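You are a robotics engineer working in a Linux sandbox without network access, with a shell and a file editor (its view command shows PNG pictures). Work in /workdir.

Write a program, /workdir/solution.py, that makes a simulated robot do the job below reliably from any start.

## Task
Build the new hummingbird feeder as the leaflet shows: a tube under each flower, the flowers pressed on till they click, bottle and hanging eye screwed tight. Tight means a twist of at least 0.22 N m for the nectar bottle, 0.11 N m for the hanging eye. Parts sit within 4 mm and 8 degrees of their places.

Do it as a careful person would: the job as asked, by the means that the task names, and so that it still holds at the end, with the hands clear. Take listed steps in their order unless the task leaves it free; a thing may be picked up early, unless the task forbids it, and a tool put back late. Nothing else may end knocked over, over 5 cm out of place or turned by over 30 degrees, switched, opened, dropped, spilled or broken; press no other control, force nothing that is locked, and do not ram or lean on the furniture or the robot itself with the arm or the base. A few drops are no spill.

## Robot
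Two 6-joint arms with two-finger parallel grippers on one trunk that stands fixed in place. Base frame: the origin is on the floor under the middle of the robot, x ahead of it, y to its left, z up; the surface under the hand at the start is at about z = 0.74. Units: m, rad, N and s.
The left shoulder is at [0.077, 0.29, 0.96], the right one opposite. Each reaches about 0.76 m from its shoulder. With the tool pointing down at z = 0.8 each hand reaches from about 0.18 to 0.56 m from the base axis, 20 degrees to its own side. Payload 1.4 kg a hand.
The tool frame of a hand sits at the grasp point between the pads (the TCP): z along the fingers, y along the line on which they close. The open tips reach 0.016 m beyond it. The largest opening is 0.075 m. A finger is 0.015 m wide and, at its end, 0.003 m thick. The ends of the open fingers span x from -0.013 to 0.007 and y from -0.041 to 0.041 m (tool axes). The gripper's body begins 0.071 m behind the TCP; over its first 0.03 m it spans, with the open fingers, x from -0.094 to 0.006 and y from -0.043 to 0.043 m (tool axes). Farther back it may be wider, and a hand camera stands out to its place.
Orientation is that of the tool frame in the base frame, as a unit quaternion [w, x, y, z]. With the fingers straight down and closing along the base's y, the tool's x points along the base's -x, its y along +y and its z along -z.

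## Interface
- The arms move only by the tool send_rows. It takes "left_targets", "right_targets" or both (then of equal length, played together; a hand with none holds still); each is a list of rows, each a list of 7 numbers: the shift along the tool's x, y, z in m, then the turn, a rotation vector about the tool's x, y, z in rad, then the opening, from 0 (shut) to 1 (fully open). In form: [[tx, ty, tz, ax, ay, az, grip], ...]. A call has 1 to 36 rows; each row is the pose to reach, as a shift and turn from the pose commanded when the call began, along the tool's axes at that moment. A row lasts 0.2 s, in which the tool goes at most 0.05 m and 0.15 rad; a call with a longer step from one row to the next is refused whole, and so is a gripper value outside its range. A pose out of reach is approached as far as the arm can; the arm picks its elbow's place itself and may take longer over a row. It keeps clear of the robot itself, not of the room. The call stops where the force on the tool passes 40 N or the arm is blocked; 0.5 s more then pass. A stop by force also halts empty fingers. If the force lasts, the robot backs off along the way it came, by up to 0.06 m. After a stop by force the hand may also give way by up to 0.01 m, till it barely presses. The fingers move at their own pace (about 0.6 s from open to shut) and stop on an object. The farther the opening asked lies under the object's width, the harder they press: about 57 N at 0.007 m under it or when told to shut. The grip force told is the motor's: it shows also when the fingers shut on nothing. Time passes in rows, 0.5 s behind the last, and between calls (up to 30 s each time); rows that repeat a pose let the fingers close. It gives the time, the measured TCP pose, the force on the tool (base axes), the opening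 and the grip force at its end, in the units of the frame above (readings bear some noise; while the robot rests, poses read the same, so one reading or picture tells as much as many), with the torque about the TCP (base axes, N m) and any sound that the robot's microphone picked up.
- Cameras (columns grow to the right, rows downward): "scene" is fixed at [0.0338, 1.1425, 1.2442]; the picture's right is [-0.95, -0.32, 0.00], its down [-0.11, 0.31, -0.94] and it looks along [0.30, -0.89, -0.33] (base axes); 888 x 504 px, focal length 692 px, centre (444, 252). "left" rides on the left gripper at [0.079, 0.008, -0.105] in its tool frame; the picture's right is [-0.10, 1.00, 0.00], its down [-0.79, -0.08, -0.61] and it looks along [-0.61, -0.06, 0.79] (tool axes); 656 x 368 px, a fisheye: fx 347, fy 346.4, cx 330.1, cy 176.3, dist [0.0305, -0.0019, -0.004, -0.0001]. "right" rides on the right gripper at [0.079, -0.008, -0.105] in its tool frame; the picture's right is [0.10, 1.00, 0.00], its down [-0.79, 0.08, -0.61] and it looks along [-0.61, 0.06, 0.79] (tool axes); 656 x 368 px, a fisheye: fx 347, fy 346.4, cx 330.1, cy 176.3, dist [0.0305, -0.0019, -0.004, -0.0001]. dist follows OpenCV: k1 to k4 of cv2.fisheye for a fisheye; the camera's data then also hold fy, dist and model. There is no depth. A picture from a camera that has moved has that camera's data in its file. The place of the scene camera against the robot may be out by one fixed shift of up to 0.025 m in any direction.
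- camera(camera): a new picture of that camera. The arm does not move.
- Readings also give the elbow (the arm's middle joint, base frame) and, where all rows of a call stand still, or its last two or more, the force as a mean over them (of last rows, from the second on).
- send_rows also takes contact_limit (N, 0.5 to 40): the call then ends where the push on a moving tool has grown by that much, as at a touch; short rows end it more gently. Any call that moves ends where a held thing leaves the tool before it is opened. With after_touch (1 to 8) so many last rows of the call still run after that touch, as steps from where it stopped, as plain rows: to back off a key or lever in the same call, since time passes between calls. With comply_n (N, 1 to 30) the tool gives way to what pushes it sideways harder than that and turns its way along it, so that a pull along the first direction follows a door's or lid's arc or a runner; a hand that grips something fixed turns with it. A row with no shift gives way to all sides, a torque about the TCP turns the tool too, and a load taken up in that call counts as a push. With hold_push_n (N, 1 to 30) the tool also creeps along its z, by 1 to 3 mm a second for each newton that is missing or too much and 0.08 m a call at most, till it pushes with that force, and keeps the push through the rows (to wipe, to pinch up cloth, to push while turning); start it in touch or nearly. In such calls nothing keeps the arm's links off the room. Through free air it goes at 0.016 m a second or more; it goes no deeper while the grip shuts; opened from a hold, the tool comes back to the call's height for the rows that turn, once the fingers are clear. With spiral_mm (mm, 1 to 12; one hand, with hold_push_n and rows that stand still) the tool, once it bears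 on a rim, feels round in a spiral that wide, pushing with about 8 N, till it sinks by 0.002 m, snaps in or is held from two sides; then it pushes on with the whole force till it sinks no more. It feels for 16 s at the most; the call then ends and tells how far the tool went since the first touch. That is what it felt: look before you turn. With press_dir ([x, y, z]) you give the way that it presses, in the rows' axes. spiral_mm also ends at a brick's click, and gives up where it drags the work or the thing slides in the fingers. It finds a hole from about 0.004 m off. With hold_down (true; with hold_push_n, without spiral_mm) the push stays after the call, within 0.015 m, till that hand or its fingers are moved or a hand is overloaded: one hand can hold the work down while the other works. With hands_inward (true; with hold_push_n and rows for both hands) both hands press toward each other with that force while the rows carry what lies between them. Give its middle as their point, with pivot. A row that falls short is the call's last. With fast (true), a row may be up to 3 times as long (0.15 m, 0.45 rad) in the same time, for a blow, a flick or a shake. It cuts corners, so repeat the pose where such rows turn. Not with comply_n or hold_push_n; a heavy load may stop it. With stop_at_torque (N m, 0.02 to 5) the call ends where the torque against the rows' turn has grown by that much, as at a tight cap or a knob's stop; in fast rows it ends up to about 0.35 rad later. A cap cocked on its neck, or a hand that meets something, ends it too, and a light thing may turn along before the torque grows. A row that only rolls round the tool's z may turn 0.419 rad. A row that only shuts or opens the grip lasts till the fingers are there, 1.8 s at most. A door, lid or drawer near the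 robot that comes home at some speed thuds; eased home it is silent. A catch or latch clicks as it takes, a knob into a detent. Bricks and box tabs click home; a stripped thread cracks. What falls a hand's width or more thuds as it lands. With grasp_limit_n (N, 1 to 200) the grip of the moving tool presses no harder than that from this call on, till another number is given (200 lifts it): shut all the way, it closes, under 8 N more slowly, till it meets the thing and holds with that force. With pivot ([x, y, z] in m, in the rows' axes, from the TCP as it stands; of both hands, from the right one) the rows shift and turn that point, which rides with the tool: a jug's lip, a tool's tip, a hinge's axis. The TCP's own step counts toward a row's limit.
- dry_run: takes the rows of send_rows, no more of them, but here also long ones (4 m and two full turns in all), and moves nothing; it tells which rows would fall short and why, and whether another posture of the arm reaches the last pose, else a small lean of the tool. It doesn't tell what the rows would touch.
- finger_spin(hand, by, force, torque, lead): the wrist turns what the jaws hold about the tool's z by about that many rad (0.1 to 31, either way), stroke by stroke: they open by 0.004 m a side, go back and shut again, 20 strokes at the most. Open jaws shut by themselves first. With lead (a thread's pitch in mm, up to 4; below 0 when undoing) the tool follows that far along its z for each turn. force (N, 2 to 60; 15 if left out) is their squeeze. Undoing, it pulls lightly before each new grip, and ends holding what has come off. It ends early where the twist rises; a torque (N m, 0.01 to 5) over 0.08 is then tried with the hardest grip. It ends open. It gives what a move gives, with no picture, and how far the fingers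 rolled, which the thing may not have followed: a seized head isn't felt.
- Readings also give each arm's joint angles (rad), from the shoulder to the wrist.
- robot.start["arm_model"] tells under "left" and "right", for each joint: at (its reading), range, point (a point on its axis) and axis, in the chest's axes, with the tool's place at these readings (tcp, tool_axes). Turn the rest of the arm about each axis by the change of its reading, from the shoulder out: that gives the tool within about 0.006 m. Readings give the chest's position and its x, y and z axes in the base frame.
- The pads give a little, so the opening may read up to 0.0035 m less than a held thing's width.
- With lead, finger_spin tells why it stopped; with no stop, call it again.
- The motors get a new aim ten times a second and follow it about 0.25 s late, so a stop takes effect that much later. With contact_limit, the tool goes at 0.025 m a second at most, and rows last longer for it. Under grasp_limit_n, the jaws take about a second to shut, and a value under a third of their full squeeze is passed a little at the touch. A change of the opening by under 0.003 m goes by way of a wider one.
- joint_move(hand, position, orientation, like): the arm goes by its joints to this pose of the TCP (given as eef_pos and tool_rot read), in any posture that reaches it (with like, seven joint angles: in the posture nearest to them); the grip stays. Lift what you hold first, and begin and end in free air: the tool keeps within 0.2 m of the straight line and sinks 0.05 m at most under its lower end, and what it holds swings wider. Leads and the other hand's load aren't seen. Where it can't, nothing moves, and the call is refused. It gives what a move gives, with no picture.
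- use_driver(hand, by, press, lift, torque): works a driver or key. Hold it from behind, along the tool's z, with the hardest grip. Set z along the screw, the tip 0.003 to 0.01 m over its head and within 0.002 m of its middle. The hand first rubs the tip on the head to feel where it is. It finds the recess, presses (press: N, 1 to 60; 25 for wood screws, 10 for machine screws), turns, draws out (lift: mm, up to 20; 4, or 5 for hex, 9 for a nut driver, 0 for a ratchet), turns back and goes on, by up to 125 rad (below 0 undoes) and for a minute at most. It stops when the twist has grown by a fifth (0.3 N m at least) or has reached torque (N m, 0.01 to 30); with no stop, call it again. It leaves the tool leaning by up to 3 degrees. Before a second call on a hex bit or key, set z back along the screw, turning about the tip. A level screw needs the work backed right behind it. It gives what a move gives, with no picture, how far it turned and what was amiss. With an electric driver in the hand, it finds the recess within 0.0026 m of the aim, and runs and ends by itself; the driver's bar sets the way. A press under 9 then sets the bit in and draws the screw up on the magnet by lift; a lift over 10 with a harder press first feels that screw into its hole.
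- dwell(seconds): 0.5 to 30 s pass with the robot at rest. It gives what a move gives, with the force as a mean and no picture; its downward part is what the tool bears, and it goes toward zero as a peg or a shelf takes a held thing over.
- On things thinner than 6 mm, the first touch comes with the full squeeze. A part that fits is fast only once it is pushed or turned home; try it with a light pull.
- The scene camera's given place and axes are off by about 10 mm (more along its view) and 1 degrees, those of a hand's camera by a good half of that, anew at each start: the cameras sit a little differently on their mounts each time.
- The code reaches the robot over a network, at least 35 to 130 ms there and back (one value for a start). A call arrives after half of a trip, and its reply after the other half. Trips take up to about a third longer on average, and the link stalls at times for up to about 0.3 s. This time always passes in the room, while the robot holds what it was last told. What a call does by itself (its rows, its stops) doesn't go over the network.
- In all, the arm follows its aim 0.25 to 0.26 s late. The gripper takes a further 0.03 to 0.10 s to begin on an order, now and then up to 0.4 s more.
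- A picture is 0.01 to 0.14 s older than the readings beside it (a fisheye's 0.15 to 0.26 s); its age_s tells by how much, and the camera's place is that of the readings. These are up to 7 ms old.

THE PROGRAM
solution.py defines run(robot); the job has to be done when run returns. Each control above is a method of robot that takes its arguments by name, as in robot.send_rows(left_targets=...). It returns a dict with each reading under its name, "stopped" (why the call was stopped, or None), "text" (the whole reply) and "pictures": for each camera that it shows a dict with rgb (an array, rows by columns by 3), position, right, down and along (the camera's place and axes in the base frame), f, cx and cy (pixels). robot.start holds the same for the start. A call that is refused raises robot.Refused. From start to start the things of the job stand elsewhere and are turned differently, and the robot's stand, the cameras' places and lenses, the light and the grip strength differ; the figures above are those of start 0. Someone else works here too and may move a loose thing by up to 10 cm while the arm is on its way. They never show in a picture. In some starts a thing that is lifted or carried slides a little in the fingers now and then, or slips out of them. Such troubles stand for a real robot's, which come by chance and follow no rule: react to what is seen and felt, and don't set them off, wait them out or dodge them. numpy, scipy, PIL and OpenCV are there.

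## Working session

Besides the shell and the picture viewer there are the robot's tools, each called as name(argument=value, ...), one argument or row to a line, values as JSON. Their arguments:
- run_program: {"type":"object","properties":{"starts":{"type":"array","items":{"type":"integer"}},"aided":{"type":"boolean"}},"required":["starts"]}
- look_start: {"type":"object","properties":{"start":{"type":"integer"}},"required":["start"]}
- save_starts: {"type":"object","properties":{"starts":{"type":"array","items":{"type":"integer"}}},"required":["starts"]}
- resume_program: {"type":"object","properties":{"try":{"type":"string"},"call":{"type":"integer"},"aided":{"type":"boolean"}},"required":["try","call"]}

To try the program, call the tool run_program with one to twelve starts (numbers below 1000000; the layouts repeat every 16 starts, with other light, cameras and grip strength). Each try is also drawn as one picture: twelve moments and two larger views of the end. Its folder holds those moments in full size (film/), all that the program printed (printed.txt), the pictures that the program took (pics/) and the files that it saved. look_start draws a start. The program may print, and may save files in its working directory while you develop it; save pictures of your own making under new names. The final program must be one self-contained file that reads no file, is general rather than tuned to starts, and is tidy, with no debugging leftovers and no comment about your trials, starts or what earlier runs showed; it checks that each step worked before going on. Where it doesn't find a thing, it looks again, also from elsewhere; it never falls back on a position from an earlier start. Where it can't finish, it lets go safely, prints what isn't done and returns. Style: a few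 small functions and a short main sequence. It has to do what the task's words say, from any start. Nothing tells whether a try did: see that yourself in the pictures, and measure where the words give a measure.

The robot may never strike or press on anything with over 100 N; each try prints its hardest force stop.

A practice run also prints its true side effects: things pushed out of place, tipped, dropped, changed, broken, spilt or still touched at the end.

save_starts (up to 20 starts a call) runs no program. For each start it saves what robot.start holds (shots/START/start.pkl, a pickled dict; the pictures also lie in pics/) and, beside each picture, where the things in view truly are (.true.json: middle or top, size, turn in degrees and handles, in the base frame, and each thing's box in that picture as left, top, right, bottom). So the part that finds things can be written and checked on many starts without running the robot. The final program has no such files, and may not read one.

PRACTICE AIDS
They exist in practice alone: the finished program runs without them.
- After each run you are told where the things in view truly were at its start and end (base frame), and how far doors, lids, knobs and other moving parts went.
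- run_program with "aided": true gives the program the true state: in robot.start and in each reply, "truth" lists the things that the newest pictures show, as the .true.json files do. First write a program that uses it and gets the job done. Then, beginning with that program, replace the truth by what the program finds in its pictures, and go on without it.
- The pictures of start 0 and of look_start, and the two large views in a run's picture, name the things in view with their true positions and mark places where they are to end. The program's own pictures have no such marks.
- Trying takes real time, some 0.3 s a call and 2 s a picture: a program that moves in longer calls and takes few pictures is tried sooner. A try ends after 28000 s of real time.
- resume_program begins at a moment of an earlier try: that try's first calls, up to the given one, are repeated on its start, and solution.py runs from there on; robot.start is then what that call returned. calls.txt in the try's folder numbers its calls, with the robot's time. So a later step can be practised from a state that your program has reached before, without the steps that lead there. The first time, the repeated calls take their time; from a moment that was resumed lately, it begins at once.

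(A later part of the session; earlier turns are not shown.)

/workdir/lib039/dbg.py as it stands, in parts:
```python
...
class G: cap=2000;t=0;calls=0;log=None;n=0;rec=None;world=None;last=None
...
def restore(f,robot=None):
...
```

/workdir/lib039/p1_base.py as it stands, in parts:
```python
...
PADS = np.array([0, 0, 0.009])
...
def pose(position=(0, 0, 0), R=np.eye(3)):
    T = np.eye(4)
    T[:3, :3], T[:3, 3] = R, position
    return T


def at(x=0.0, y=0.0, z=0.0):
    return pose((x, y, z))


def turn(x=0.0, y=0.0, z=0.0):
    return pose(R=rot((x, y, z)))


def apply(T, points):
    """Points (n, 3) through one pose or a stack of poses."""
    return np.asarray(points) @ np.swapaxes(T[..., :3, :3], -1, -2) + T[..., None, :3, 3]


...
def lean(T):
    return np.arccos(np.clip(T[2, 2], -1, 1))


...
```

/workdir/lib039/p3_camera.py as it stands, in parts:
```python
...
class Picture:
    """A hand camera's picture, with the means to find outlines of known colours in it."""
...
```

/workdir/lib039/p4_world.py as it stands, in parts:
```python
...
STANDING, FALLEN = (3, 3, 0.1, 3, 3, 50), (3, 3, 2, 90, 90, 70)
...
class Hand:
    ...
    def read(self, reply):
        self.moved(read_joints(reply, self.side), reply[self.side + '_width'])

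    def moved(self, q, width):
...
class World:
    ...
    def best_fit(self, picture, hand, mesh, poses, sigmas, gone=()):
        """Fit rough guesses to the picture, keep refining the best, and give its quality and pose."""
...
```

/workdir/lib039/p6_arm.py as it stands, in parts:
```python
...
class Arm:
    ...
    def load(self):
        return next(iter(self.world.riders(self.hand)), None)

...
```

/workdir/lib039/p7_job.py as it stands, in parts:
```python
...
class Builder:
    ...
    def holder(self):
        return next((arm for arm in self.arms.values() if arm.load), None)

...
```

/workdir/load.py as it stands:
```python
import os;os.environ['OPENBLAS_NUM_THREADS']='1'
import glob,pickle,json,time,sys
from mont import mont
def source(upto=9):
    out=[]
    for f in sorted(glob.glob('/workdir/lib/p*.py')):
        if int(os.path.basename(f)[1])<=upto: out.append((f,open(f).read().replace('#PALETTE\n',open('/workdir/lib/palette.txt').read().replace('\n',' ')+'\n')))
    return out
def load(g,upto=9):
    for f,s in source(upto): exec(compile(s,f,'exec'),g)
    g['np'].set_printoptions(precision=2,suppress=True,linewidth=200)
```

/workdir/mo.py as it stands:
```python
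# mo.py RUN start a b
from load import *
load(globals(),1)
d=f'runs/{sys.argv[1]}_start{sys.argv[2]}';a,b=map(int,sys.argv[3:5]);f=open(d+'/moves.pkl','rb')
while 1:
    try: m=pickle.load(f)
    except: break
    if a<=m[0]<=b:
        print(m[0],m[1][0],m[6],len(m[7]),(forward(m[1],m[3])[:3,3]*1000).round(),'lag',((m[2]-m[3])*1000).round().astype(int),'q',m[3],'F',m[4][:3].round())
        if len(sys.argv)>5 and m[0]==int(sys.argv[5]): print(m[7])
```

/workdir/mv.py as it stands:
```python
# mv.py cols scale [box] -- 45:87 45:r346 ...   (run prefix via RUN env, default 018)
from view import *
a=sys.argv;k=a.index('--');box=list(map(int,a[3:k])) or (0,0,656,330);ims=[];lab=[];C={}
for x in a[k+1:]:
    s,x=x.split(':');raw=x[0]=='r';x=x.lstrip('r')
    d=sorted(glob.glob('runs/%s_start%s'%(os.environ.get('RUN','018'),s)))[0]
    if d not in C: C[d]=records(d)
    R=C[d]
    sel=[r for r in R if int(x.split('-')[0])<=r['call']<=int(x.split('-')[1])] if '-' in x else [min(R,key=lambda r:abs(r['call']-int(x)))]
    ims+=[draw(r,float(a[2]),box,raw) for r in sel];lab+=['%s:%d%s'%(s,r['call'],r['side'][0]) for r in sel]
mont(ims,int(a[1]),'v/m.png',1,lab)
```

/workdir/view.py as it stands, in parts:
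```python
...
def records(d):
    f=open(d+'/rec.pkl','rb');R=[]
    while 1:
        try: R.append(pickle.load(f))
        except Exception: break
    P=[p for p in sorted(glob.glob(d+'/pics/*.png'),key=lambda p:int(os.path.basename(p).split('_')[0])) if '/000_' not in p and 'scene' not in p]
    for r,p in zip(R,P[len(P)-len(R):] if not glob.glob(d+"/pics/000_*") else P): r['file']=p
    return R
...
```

View /workdir/v/m.png

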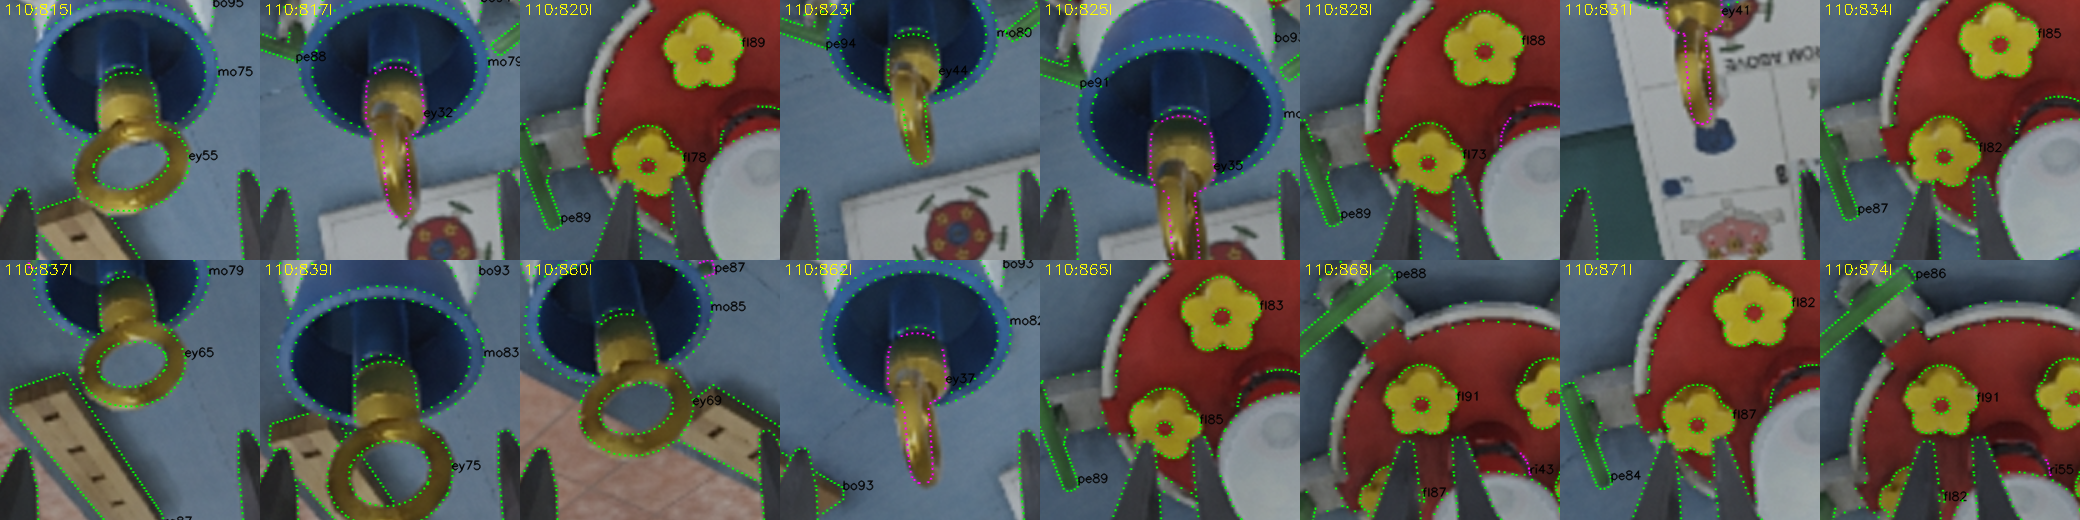

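```bash
cd /workdir && awk '$1>=655 && $1<=775' runs/039_start110/log.txt | cut -c1-130 | awk '!/tighten/ || NR%4==0'; python mo.py 039 110 670 674 | cut -c1-170;python mo.py 039 110 762 782 | cut -c1-170; python mo.py 039 110 842 856 | cut -c1-170 | awk 'NR%3==2'; RUN=039 python mv.py 4 0.8 -- 110:665-680 110:757-795
```

```text
662 t1028   width 54.3
664 t1038   stroke 130.0 [414.6 49.6 797.4]
669 t1044   after [-0.0 0.2 -3.0] 6.0 q0.82 True
671 t1052   reply send_rows stopped in row 4 (right hand): the force on the tool passed its limit at 40 N (the reading {}
672 t1053 MISHAP stopped in row 4 (right hand): the force on the tool passed its limit at 40 N (the readings are from after the st
683 t1072   width 54.0
685 t1082   stroke 120.0 [413.7 51.2 795.8]
690 t1088   after [-0.0 0.1 -4.3] 4.2 q0.85 True
700 t1106   width 55.1
701 t1112   reply send_rows stopped in row 24 (right hand): the torque grew by the amount asked; the commanded pose is {}
702 t1113   stroke -360.0 [415.2 52.3 796.8]
703 t1115   tighten 490.0 62.2 [415.2 50.7 793.6]
708 t1120   after [0.1 0.0 -5.4] 5.0 q0.82 True
708 t1120 PICK moat(519 485 753 l0 h2 c2 m93) left tilt 14 w52 o70 cost 0.1 
721 t1142   width 49.9
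723 t1144   held w 49.9 [4.7 -0.3 28.9] q0.72
723 t1144 FIT [415.9 49.2] left tilt 15 r433 q3 1.30 q5 0.0 q6 0.1
731 t1157   aimed [-0.6 -0.7 38.9] -0.1 10.4 q0.68
732 t1159   down 28.5 [-0.6 0.3 24.6]
733 t1162   down 0 [-0.8 -0.3 -0.0]
737 t1166   after [-0.0 0.1 0.3] 2.2 q0.75 True
737 t1166 PICK eye(492 -241 760 l1 h92 c2 m99) right tilt 28 w28 o47 cost 0.5 
750 t1187   width 28.6
752 t1189   held w 28.6 [15.0 0.2 32.7] q0.78
752 t1189 FIT [415.9 49.5] right tilt 30 r496 q3 1.23 q5 0.1 q6 0.1
762 t1203   aimed [0.4 -0.6 6.9] 0.1 6.8 q0.84
763 t1206   down 0 [-0.6 0.1 -0.2]
764 t1207   down 0 [-0.5 -0.0 -0.6]
765 t1211   reply send_rows stopped in row 11 (right hand): the torque grew by the amount asked; the commanded pose is {}
766 t1212   stroke -70.0 [415.8 51.1 927.6]
767 t1213   tighten 90.0 -199.5 [415.0 51.3 924.5]
771 t1218   tighten 110.0 -317.8 [415.7 50.7 924.1]
775 t1223   tighten 30.0 -427.8 [417.0 51.2 924.5]
673 r follow 14 [403.  49. 951.] lag [ 0 -3 -7  2  2 -4] q [ 0.81  0.86  0.7   1.36 -0.16 -0.83] F [-3. -4. -2.]
674 r follow 15 [425.  56. 934.] lag [-2 -3  8 32 -4  0] q [ 0.78  0.97  0.57  1.46 -0.23 -1.43] F [-1. -1. -0.]
763 r follow 7 [411.  56. 971.] lag [ 0  8 -1  1  0 -2] q [0.8  0.54 1.23 0.81 0.07 0.14] F [-1. -1.  1.]
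764 r follow 4 [411.  56. 971.] lag [-1 11  6 -2 -1  0] q [0.8  0.54 1.23 0.81 0.07 0.14] F [-3. -3.  1.]
766 r follow 13 [411.  61. 970.] lag [-1  0 -7  0  0  3] q [0.87 0.76 0.84 1.22 0.44 1.01] F [3. 4. 6.]
767 r follow 3 [411.  61. 967.] lag [  0  75  25  12 -15  22] q [0.87 0.78 0.81 1.25 0.45 1.06] F [-3. -4.  9.]
768 r follow 3 [411.  61. 966.] lag [  0  79  26  12 -18  31] q [0.87 0.8  0.78 1.28 0.45 1.09] F [-5. -5.  9.]
769 r follow 3 [412.  60. 966.] lag [  1  87  13  21 -18  38] q [0.87 0.81 0.76 1.3  0.46 1.12] F [-4. -6. 10.]
770 r follow 3 [412.  60. 966.] lag [ -1  84  19  17 -21  36] q [0.87 0.82 0.74 1.33 0.46 1.15] F [-4. -6.  8.]
771 r follow 3 [412.  60. 966.] lag [ -1  85  17  18 -20  36] q [0.87 0.84 0.71 1.35 0.47 1.19] F [-5. -5.  9.]
772 r follow 3 [412.  61. 966.] lag [ -2  85  16  19 -22  38] q [0.88 0.85 0.68 1.37 0.48 1.21] F [-5. -5.  9.]
773 r follow 3 [412.  61. 966.] lag [ -1  85  17  18 -23  38] q [0.88 0.87 0.65 1.4  0.48 1.24] F [-5. -5.  8.]
774 r follow 3 [413.  61. 966.] lag [ -1  79  28   9 -24  33] q [0.88 0.89 0.61 1.43 0.49 1.28] F [-4. -6.  9.]
775 r follow 3 [413.  61. 966.] lag [ -1  77  32   8 -22  38] q [0.88 0.92 0.56 1.47 0.49 1.31] F [-6. -8.  8.]
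776 r follow 3 [413.  62. 966.] lag [ -3 104 -22  49 -22  76] q [0.88 0.92 0.55 1.47 0.49 1.3 ] F [-12. -15.   8.]
777 r follow 3 [421.  74. 966.] lag [ -7  62  54  57 -26  67] q [0.88 0.97 0.47 1.46 0.49 1.3 ] F [-11. -11.   8.]
778 r follow 3 [432.  90. 967.] lag [ -9  69  43  82 -23  38] q [0.89 1.02 0.38 1.44 0.5  1.32] F [-2.  0. 13.]
779 r follow 2 [436.  96. 970.] lag [ -1 -34  63  -4   0  25] q [0.89 1.05 0.31 1.44 0.5  1.3 ] F [0. 1. 3.]
780 r grip 2 [437.  98. 972.] lag [ -1 -40  81  -9   0  14] q [0.89 1.06 0.29 1.45 0.5  1.31] F [ 1.  0. -1.]
781 r follow 8 [429.  99. 994.] lag [  1 -15  11 -13   2  -2] q [0.9  0.91 0.51 1.34 0.5  1.33] F [4. 4. 2.]
844 l follow 5 [443.  81. 960.] lag [ 1 -7 -1  1  0  6] q [-0.47  0.64  1.03  1.4   0.38  1.49] F [ 4. -1.  5.]
847 l follow 3 [442.  80. 957.] lag [ -4  72  13  14 -20  29] q [-0.48  0.67  1.01  1.45  0.38  1.63] F [-5.  1.  9.]
850 l follow 3 [442.  80. 957.] lag [ -4  71  16   9 -26  18] q [-0.48  0.68  0.98  1.5   0.38  1.77] F [-5.  3. 10.]
853 l follow 3 [442.  80. 957.] lag [ -4  75   8 -14 -35  54] q [-0.48  0.7   0.95  1.54  0.37  1.88] F [-18.   8.   7.]
856 l follow 3 [443.  79. 957.] lag [ -5  78   5 -12 -37  67] q [-0.48  0.7   0.95  1.54  0.37  1.88] F [-10.   5.  13.]
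```

View /workdir/v/m.png

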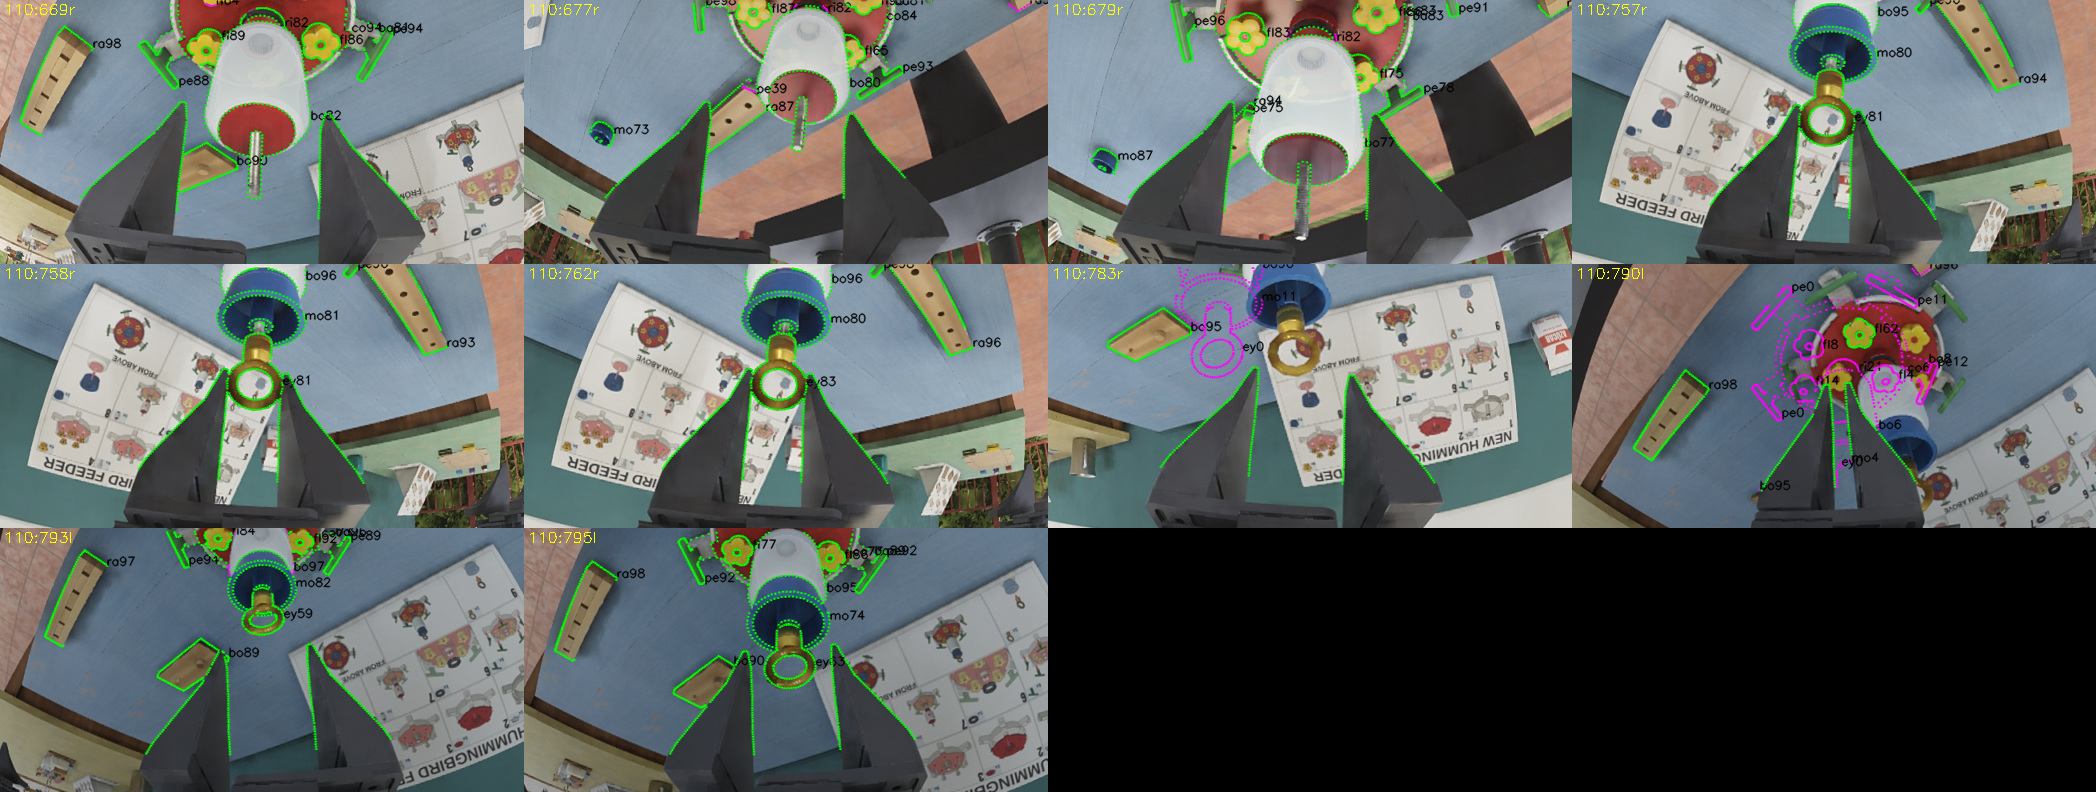

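```bash
cd /workdir && python - <<'E'
from view import *
np.set_printoptions(precision=3,suppress=True,linewidth=150)
for d,c in (('039_start110',669),('039_start110',762),('039_start110',839),('039_start148',790)):
    r=min(records('runs/'+d),key=lambda r:abs(r['call']-c));print(d,r['call'],r['side'],r['err'][:6],r['q'])
E
awk '$1>=778 && $1<=820' runs/039_start148/log.txt | cut -c1-150; python mo.py 039 148 783 806 | cut -c1-170; awk '$1>=500 && $1<=550' runs/039_start97/log.txt | cut -c1-130; RUN=039 python mv.py 4 0.8 -- 148:783-812 97:505-530
```

```text
039_start110 669 right [-0.     0.009 -0.008  0.052 -0.005 -0.038] [0.803 0.985 0.636 1.457 0.263 1.59 ]
039_start110 762 right [ 0.     0.009 -0.009  0.053 -0.005 -0.039] [0.805 0.542 1.198 0.834 0.077 0.136]
039_start110 839 left [-0.005  0.004 -0.003  0.018 -0.023 -0.068] [-0.472  0.608  1.08   1.342  0.377  1.391]
039_start148 790 left [ 0.007  0.024 -0.024  0.125 -0.008  0.013] [-0.117  1.235  0.89  -0.054  0.117  0.072]
781 t1260   after [0.3 0.2 -6.0] 10.5 q0.89 True
781 t1260 PICK moat(771 203 753 l0 h1 c2 m92) left tilt 54 w52 o70 cost 3.2 TO TABLE
791 t1280   reply send_rows stopped in row 4 (left hand): the force on the tool passed its limit at 40 N (the readings {}
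792 t1281 MISHAP stopped in row 4 (left hand): the force on the tool passed its limit at 40 N (the readings are from after the stop); the commanded po
793 t1284 PICK moat(771 203 753 l0 h1 c2 m92) left tilt 54 w52 o70 cost 4.0 TO TABLE
799 t1293   reply send_rows stopped in row 5 (left hand): the force on the tool passed its limit at 40 N (the readings {}
800 t1294 MISHAP stopped in row 5 (left hand): the force on the tool passed its limit at 40 N (the readings are from after the stop); the commanded po
801 t1297 PICK moat(772 203 753 l0 h1 c2 m92) left tilt 54 w52 o70 cost 5.2 TO TABLE
815 t1318   width 50.3
817 t1320   held w 50.3 [16.4 -0.4 19.5] q0.74
817 t1320 SET [490.0 280.0] lean 0 left tilt 56 r424 q3 2.57 q5 -0.0 q6 -0.0
785 l follow 25 [736. 201. 836.] lag [  2   4 -11  -6  -6  -2] q [-0.12  1.12  1.03 -0.07  0.13  0.07] F [-2. -0. -0.]
788 l follow 6 [748. 205. 808.] lag [  1   0 -23   6   0  -1] q [-0.11  1.23  0.91 -0.06  0.12  0.07] F [-7.  1.  0.]
789 l follow 4 [752. 202. 815.] lag [ 3 -2 -1 -2  1 -1] q [-0.12  1.24  0.89 -0.05  0.12  0.07] F [0. 1. 0.]
793 l follow 11 [759. 202. 820.] lag [  0 -25   6  -6   0   0] q [-0.12  1.28  0.76  0.04  0.11  0.07] F [ 8. -1. -1.]
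794 l follow 10 [738. 200. 830.] lag [ -4 -12   2  -8  -6  -2] q [-0.17  1.15  1.   -0.06 -0.14 -0.12] F [ 8. -2. -1.]
797 l follow 6 [753. 198. 816.] lag [  0  -8  19 -15   0   0] q [-0.17  1.25  0.86 -0.03 -0.14 -0.12] F [ 3. -0.  0.]
801 l follow 12 [758. 197. 828.] lag [  1   6 -10   6   0   0] q [-0.17  1.27  0.76  0.05 -0.14 -0.12] F [-8.  2.  0.]
802 l follow 10 [743. 205. 843.] lag [ 3  1  5  4  6 -1] q [-0.12  1.13  1.   -0.08  0.12  0.07] F [ 2. -0.  0.]
805 l follow 6 [752. 205. 812.] lag [ 0 -9  2 -1  1  3] q [-0.11  1.24  0.88 -0.05  0.12  0.07] F [-4.  1. -1.]
500 t737   down 0 [-0.2 -0.0 -1.5]
504 t741   after [0.5 -0.2 -0.5] 1.1 q0.86 True
504 t741 PICK perch(323 -247 765 l0 h92 c2 m96) right tilt 28 w56 o75 cost 0.6 
514 t755   width 54.7
516 t757   REFIT perch 794.9 877.5
516 t757 MISHAP the perch has swung in the fingers
518 t762 SET [400.0 -275.0] lean 0 right tilt -22 r335 q3 1.42 q5 -0.3 q6 0.3
521 t768   REFIT perch 694.9 956.8
521 t768 MISHAP the perch has swung in the fingers
523 t773 FIT [406.1 141.8] right tilt 32 r549 q3 1.29 q5 -0.2 q6 -0.4
536 t792   aimed [-0.0 -0.8 17.6] -0.9 2.5 q0.84
537 t794   down 8.5 [-0.7 -0.7 10.6]
538 t796   down 0 [-0.7 -0.2 9.9]
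539 t796   touched [-0.3 -1.8 12.8] [1.6 -0.4]
549 t812   aimed [-0.6 -0.9 17.1] -0.4 7.0 q0.95
550 t814   down 8.5 [-0.4 -0.3 12.2]
```

View /workdir/v/m.png

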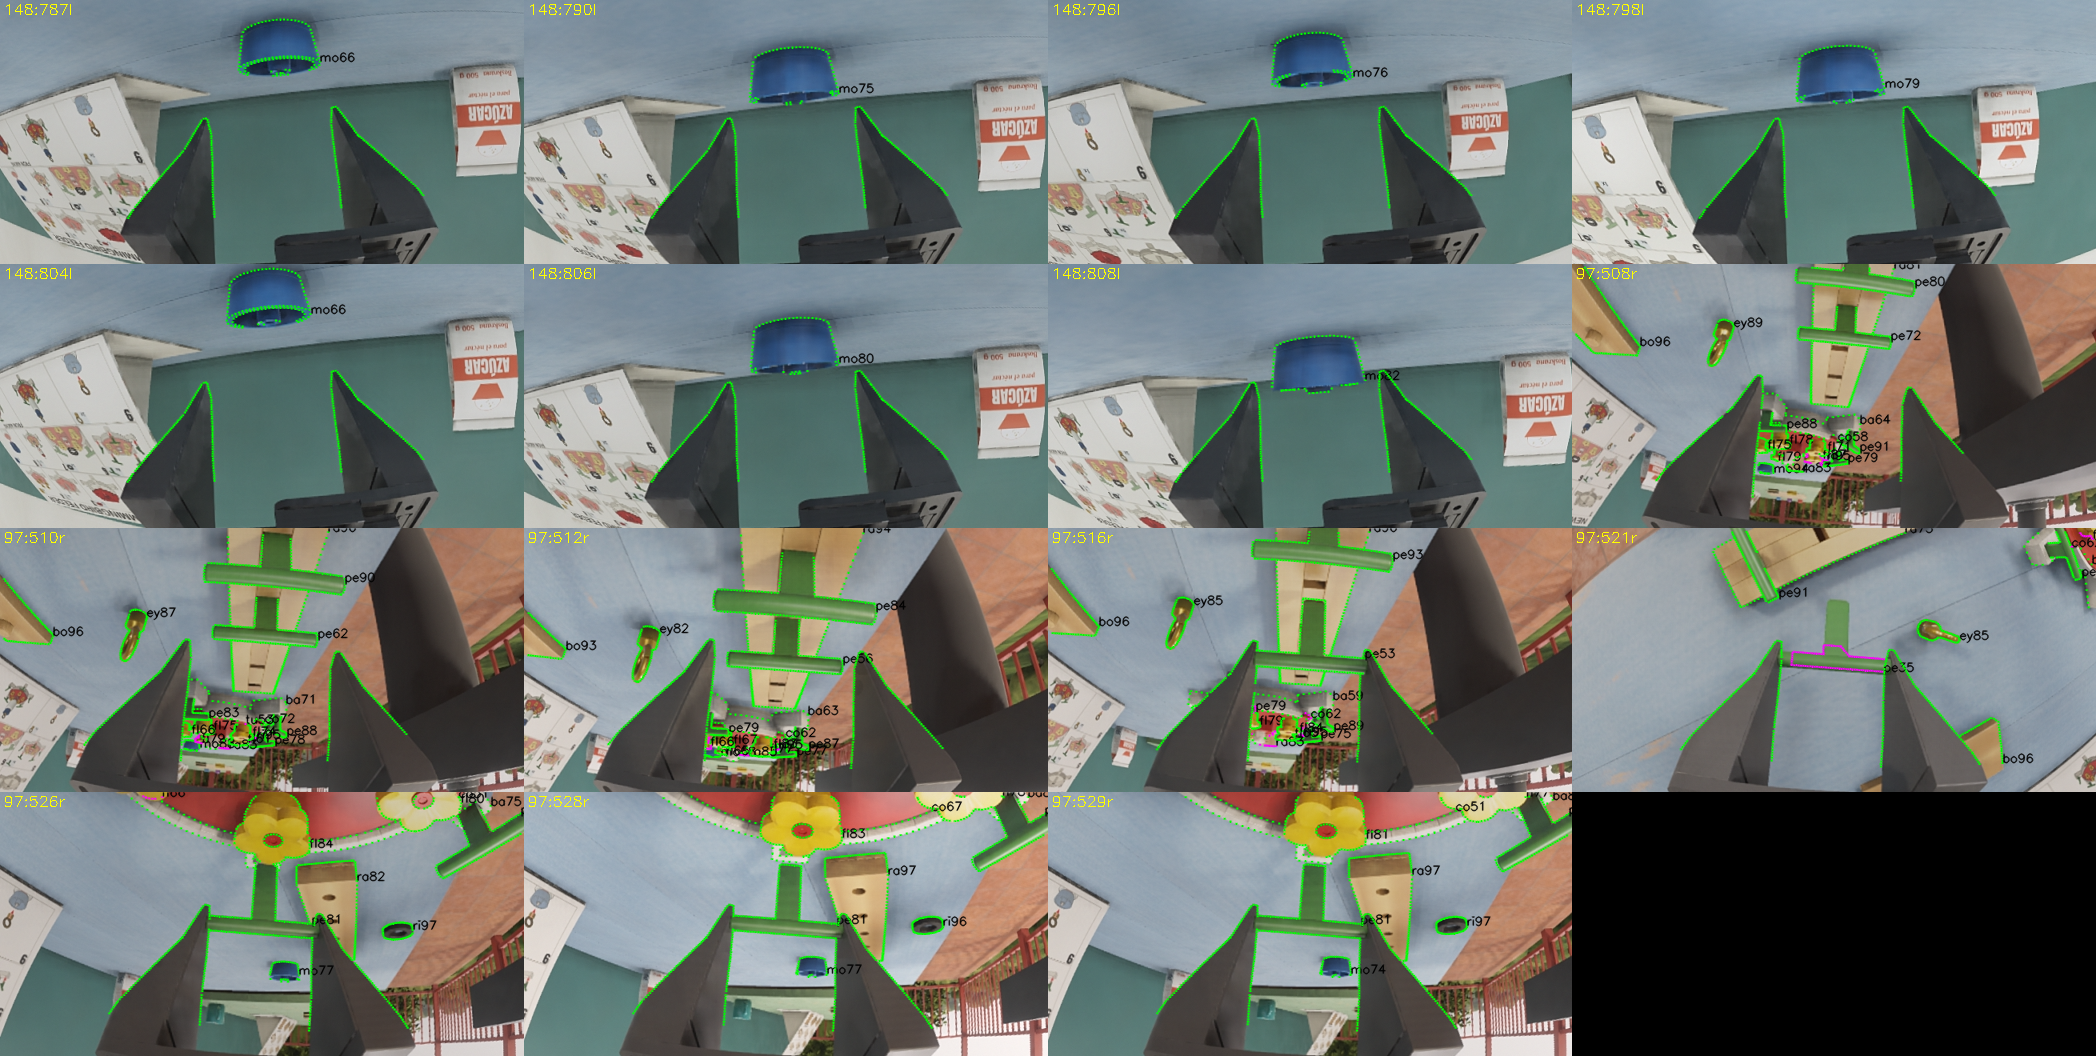

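```bash
cd /workdir && grep -n "slack\|Q_LOW\|Q_HIGH" lib/p[4567]*.py | cut -c1-170; cat > t97.py <<'E'
from view import *
load(globals());exec(open('lib/dbg.py').read());G.log=sys.stdout
d='039_start97';R=records('runs/'+d)
b=restore(d+'/state_0518*');w=b.world;L=b.holder.load;h=b.holder.hand
r=[r for r in R if r['call']==516][0];h.moved(r['q'],r['w'])
T=min([T for k,T,_,_ in r['B'] if k=='perch'],key=lambda T:norm(apply(T,[[0,0,.037]])[0]-r['hand'][:3,3]));L.T=inv(r['hand'])@T
P=Picture(cv2.imread(r['file'])[:,:,::-1])
for a in np.linspace(-1.2,1.2,9):
    q,T=w.best_fit(P,h,L.mesh,[at(z=-s)@h.T@at(*PADS)@turn(y=a)@at(*-PADS)@L.T for s in np.arange(7)*.004],FALLEN,[L])
    if q: print('%.1f %.2f %.2f'%(a,q,lean(inv(L.pose())@T)),((inv(h.T)@T-L.T)[:3,3]*1000).round(1))
E
python t97.py; RUN=039 python mv.py 4 3 240 60 410 190 -- 97:512 97:516 97:r516 97:r521
```

```text
lib/p5_plan.py:92:    if T[0, 3] < 0.33 and slack(hand.joints_for(T)) > 0:
lib/p5_plan.py:146:    cost = 0.1 * q[..., 5] ** 2 + np.maximum(0.3 - slack(q), 0) * 2 + stretch
lib/p5_plan.py:147:    return np.where((slack(q) > 0.06) & (q[..., 2] > 0.42), cost, np.inf)
lib/p5_plan.py:200:    if best[1] is None or slack(stretched(hand, backed_off(grasp.T, 0.045))) < 0:
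lib/p5_plan.py:299:        if slack(q) > 0.025 and q[2] > 0.38:
lib/p5_plan.py:316:        if slack(q) > 0 and q[2] > min(0.38 + 6 * (height - T[2, 3]), 0.7):
lib/p5_plan.py:337:    start = hand.true_pose(np.clip(hand.q, Q_LOW + 0.05, Q_HIGH - 0.05))
lib/p6_arm.py:43:        commands = list(np.clip(commands, Q_LOW + [0, 0, 0.3, 0.01, 0.01, 0.01], Q_HIGH - 0.01))
lib/p6_arm.py:68:        q = np.clip(self.hand.q + self.sag, Q_LOW + 0.01, Q_HIGH - 0.01)
lib/p6_arm.py:103:        if slack(q) > 0:
lib/p7_job.py:147:            if slack(q) > 0.03 and clearance(arm.hand, arm.hand.true_pose(q), NARROW, obstacles(self.world)) > 0.012:
-1.2 0.78 1.17 [-54.7   2.4  14.8]
-0.9 0.79 0.86 [-45.7   0.8  22. ]
-0.6 0.72 0.47 [-34.9   4.8  29.5]
-0.3 0.67 0.21 [-25.7   2.8  28.4]
0.0 0.81 0.22 [-5.1  0.6 12.1]
0.3 0.79 0.26 [-5.   0.6 12.4]
0.6 0.68 0.56 [-5.5  1.4 14.2]
0.9 0.73 0.89 [-0.   0.5  1.2]
1.2 0.76 1.03 [ 4.3 -0.2 -9.3]
```

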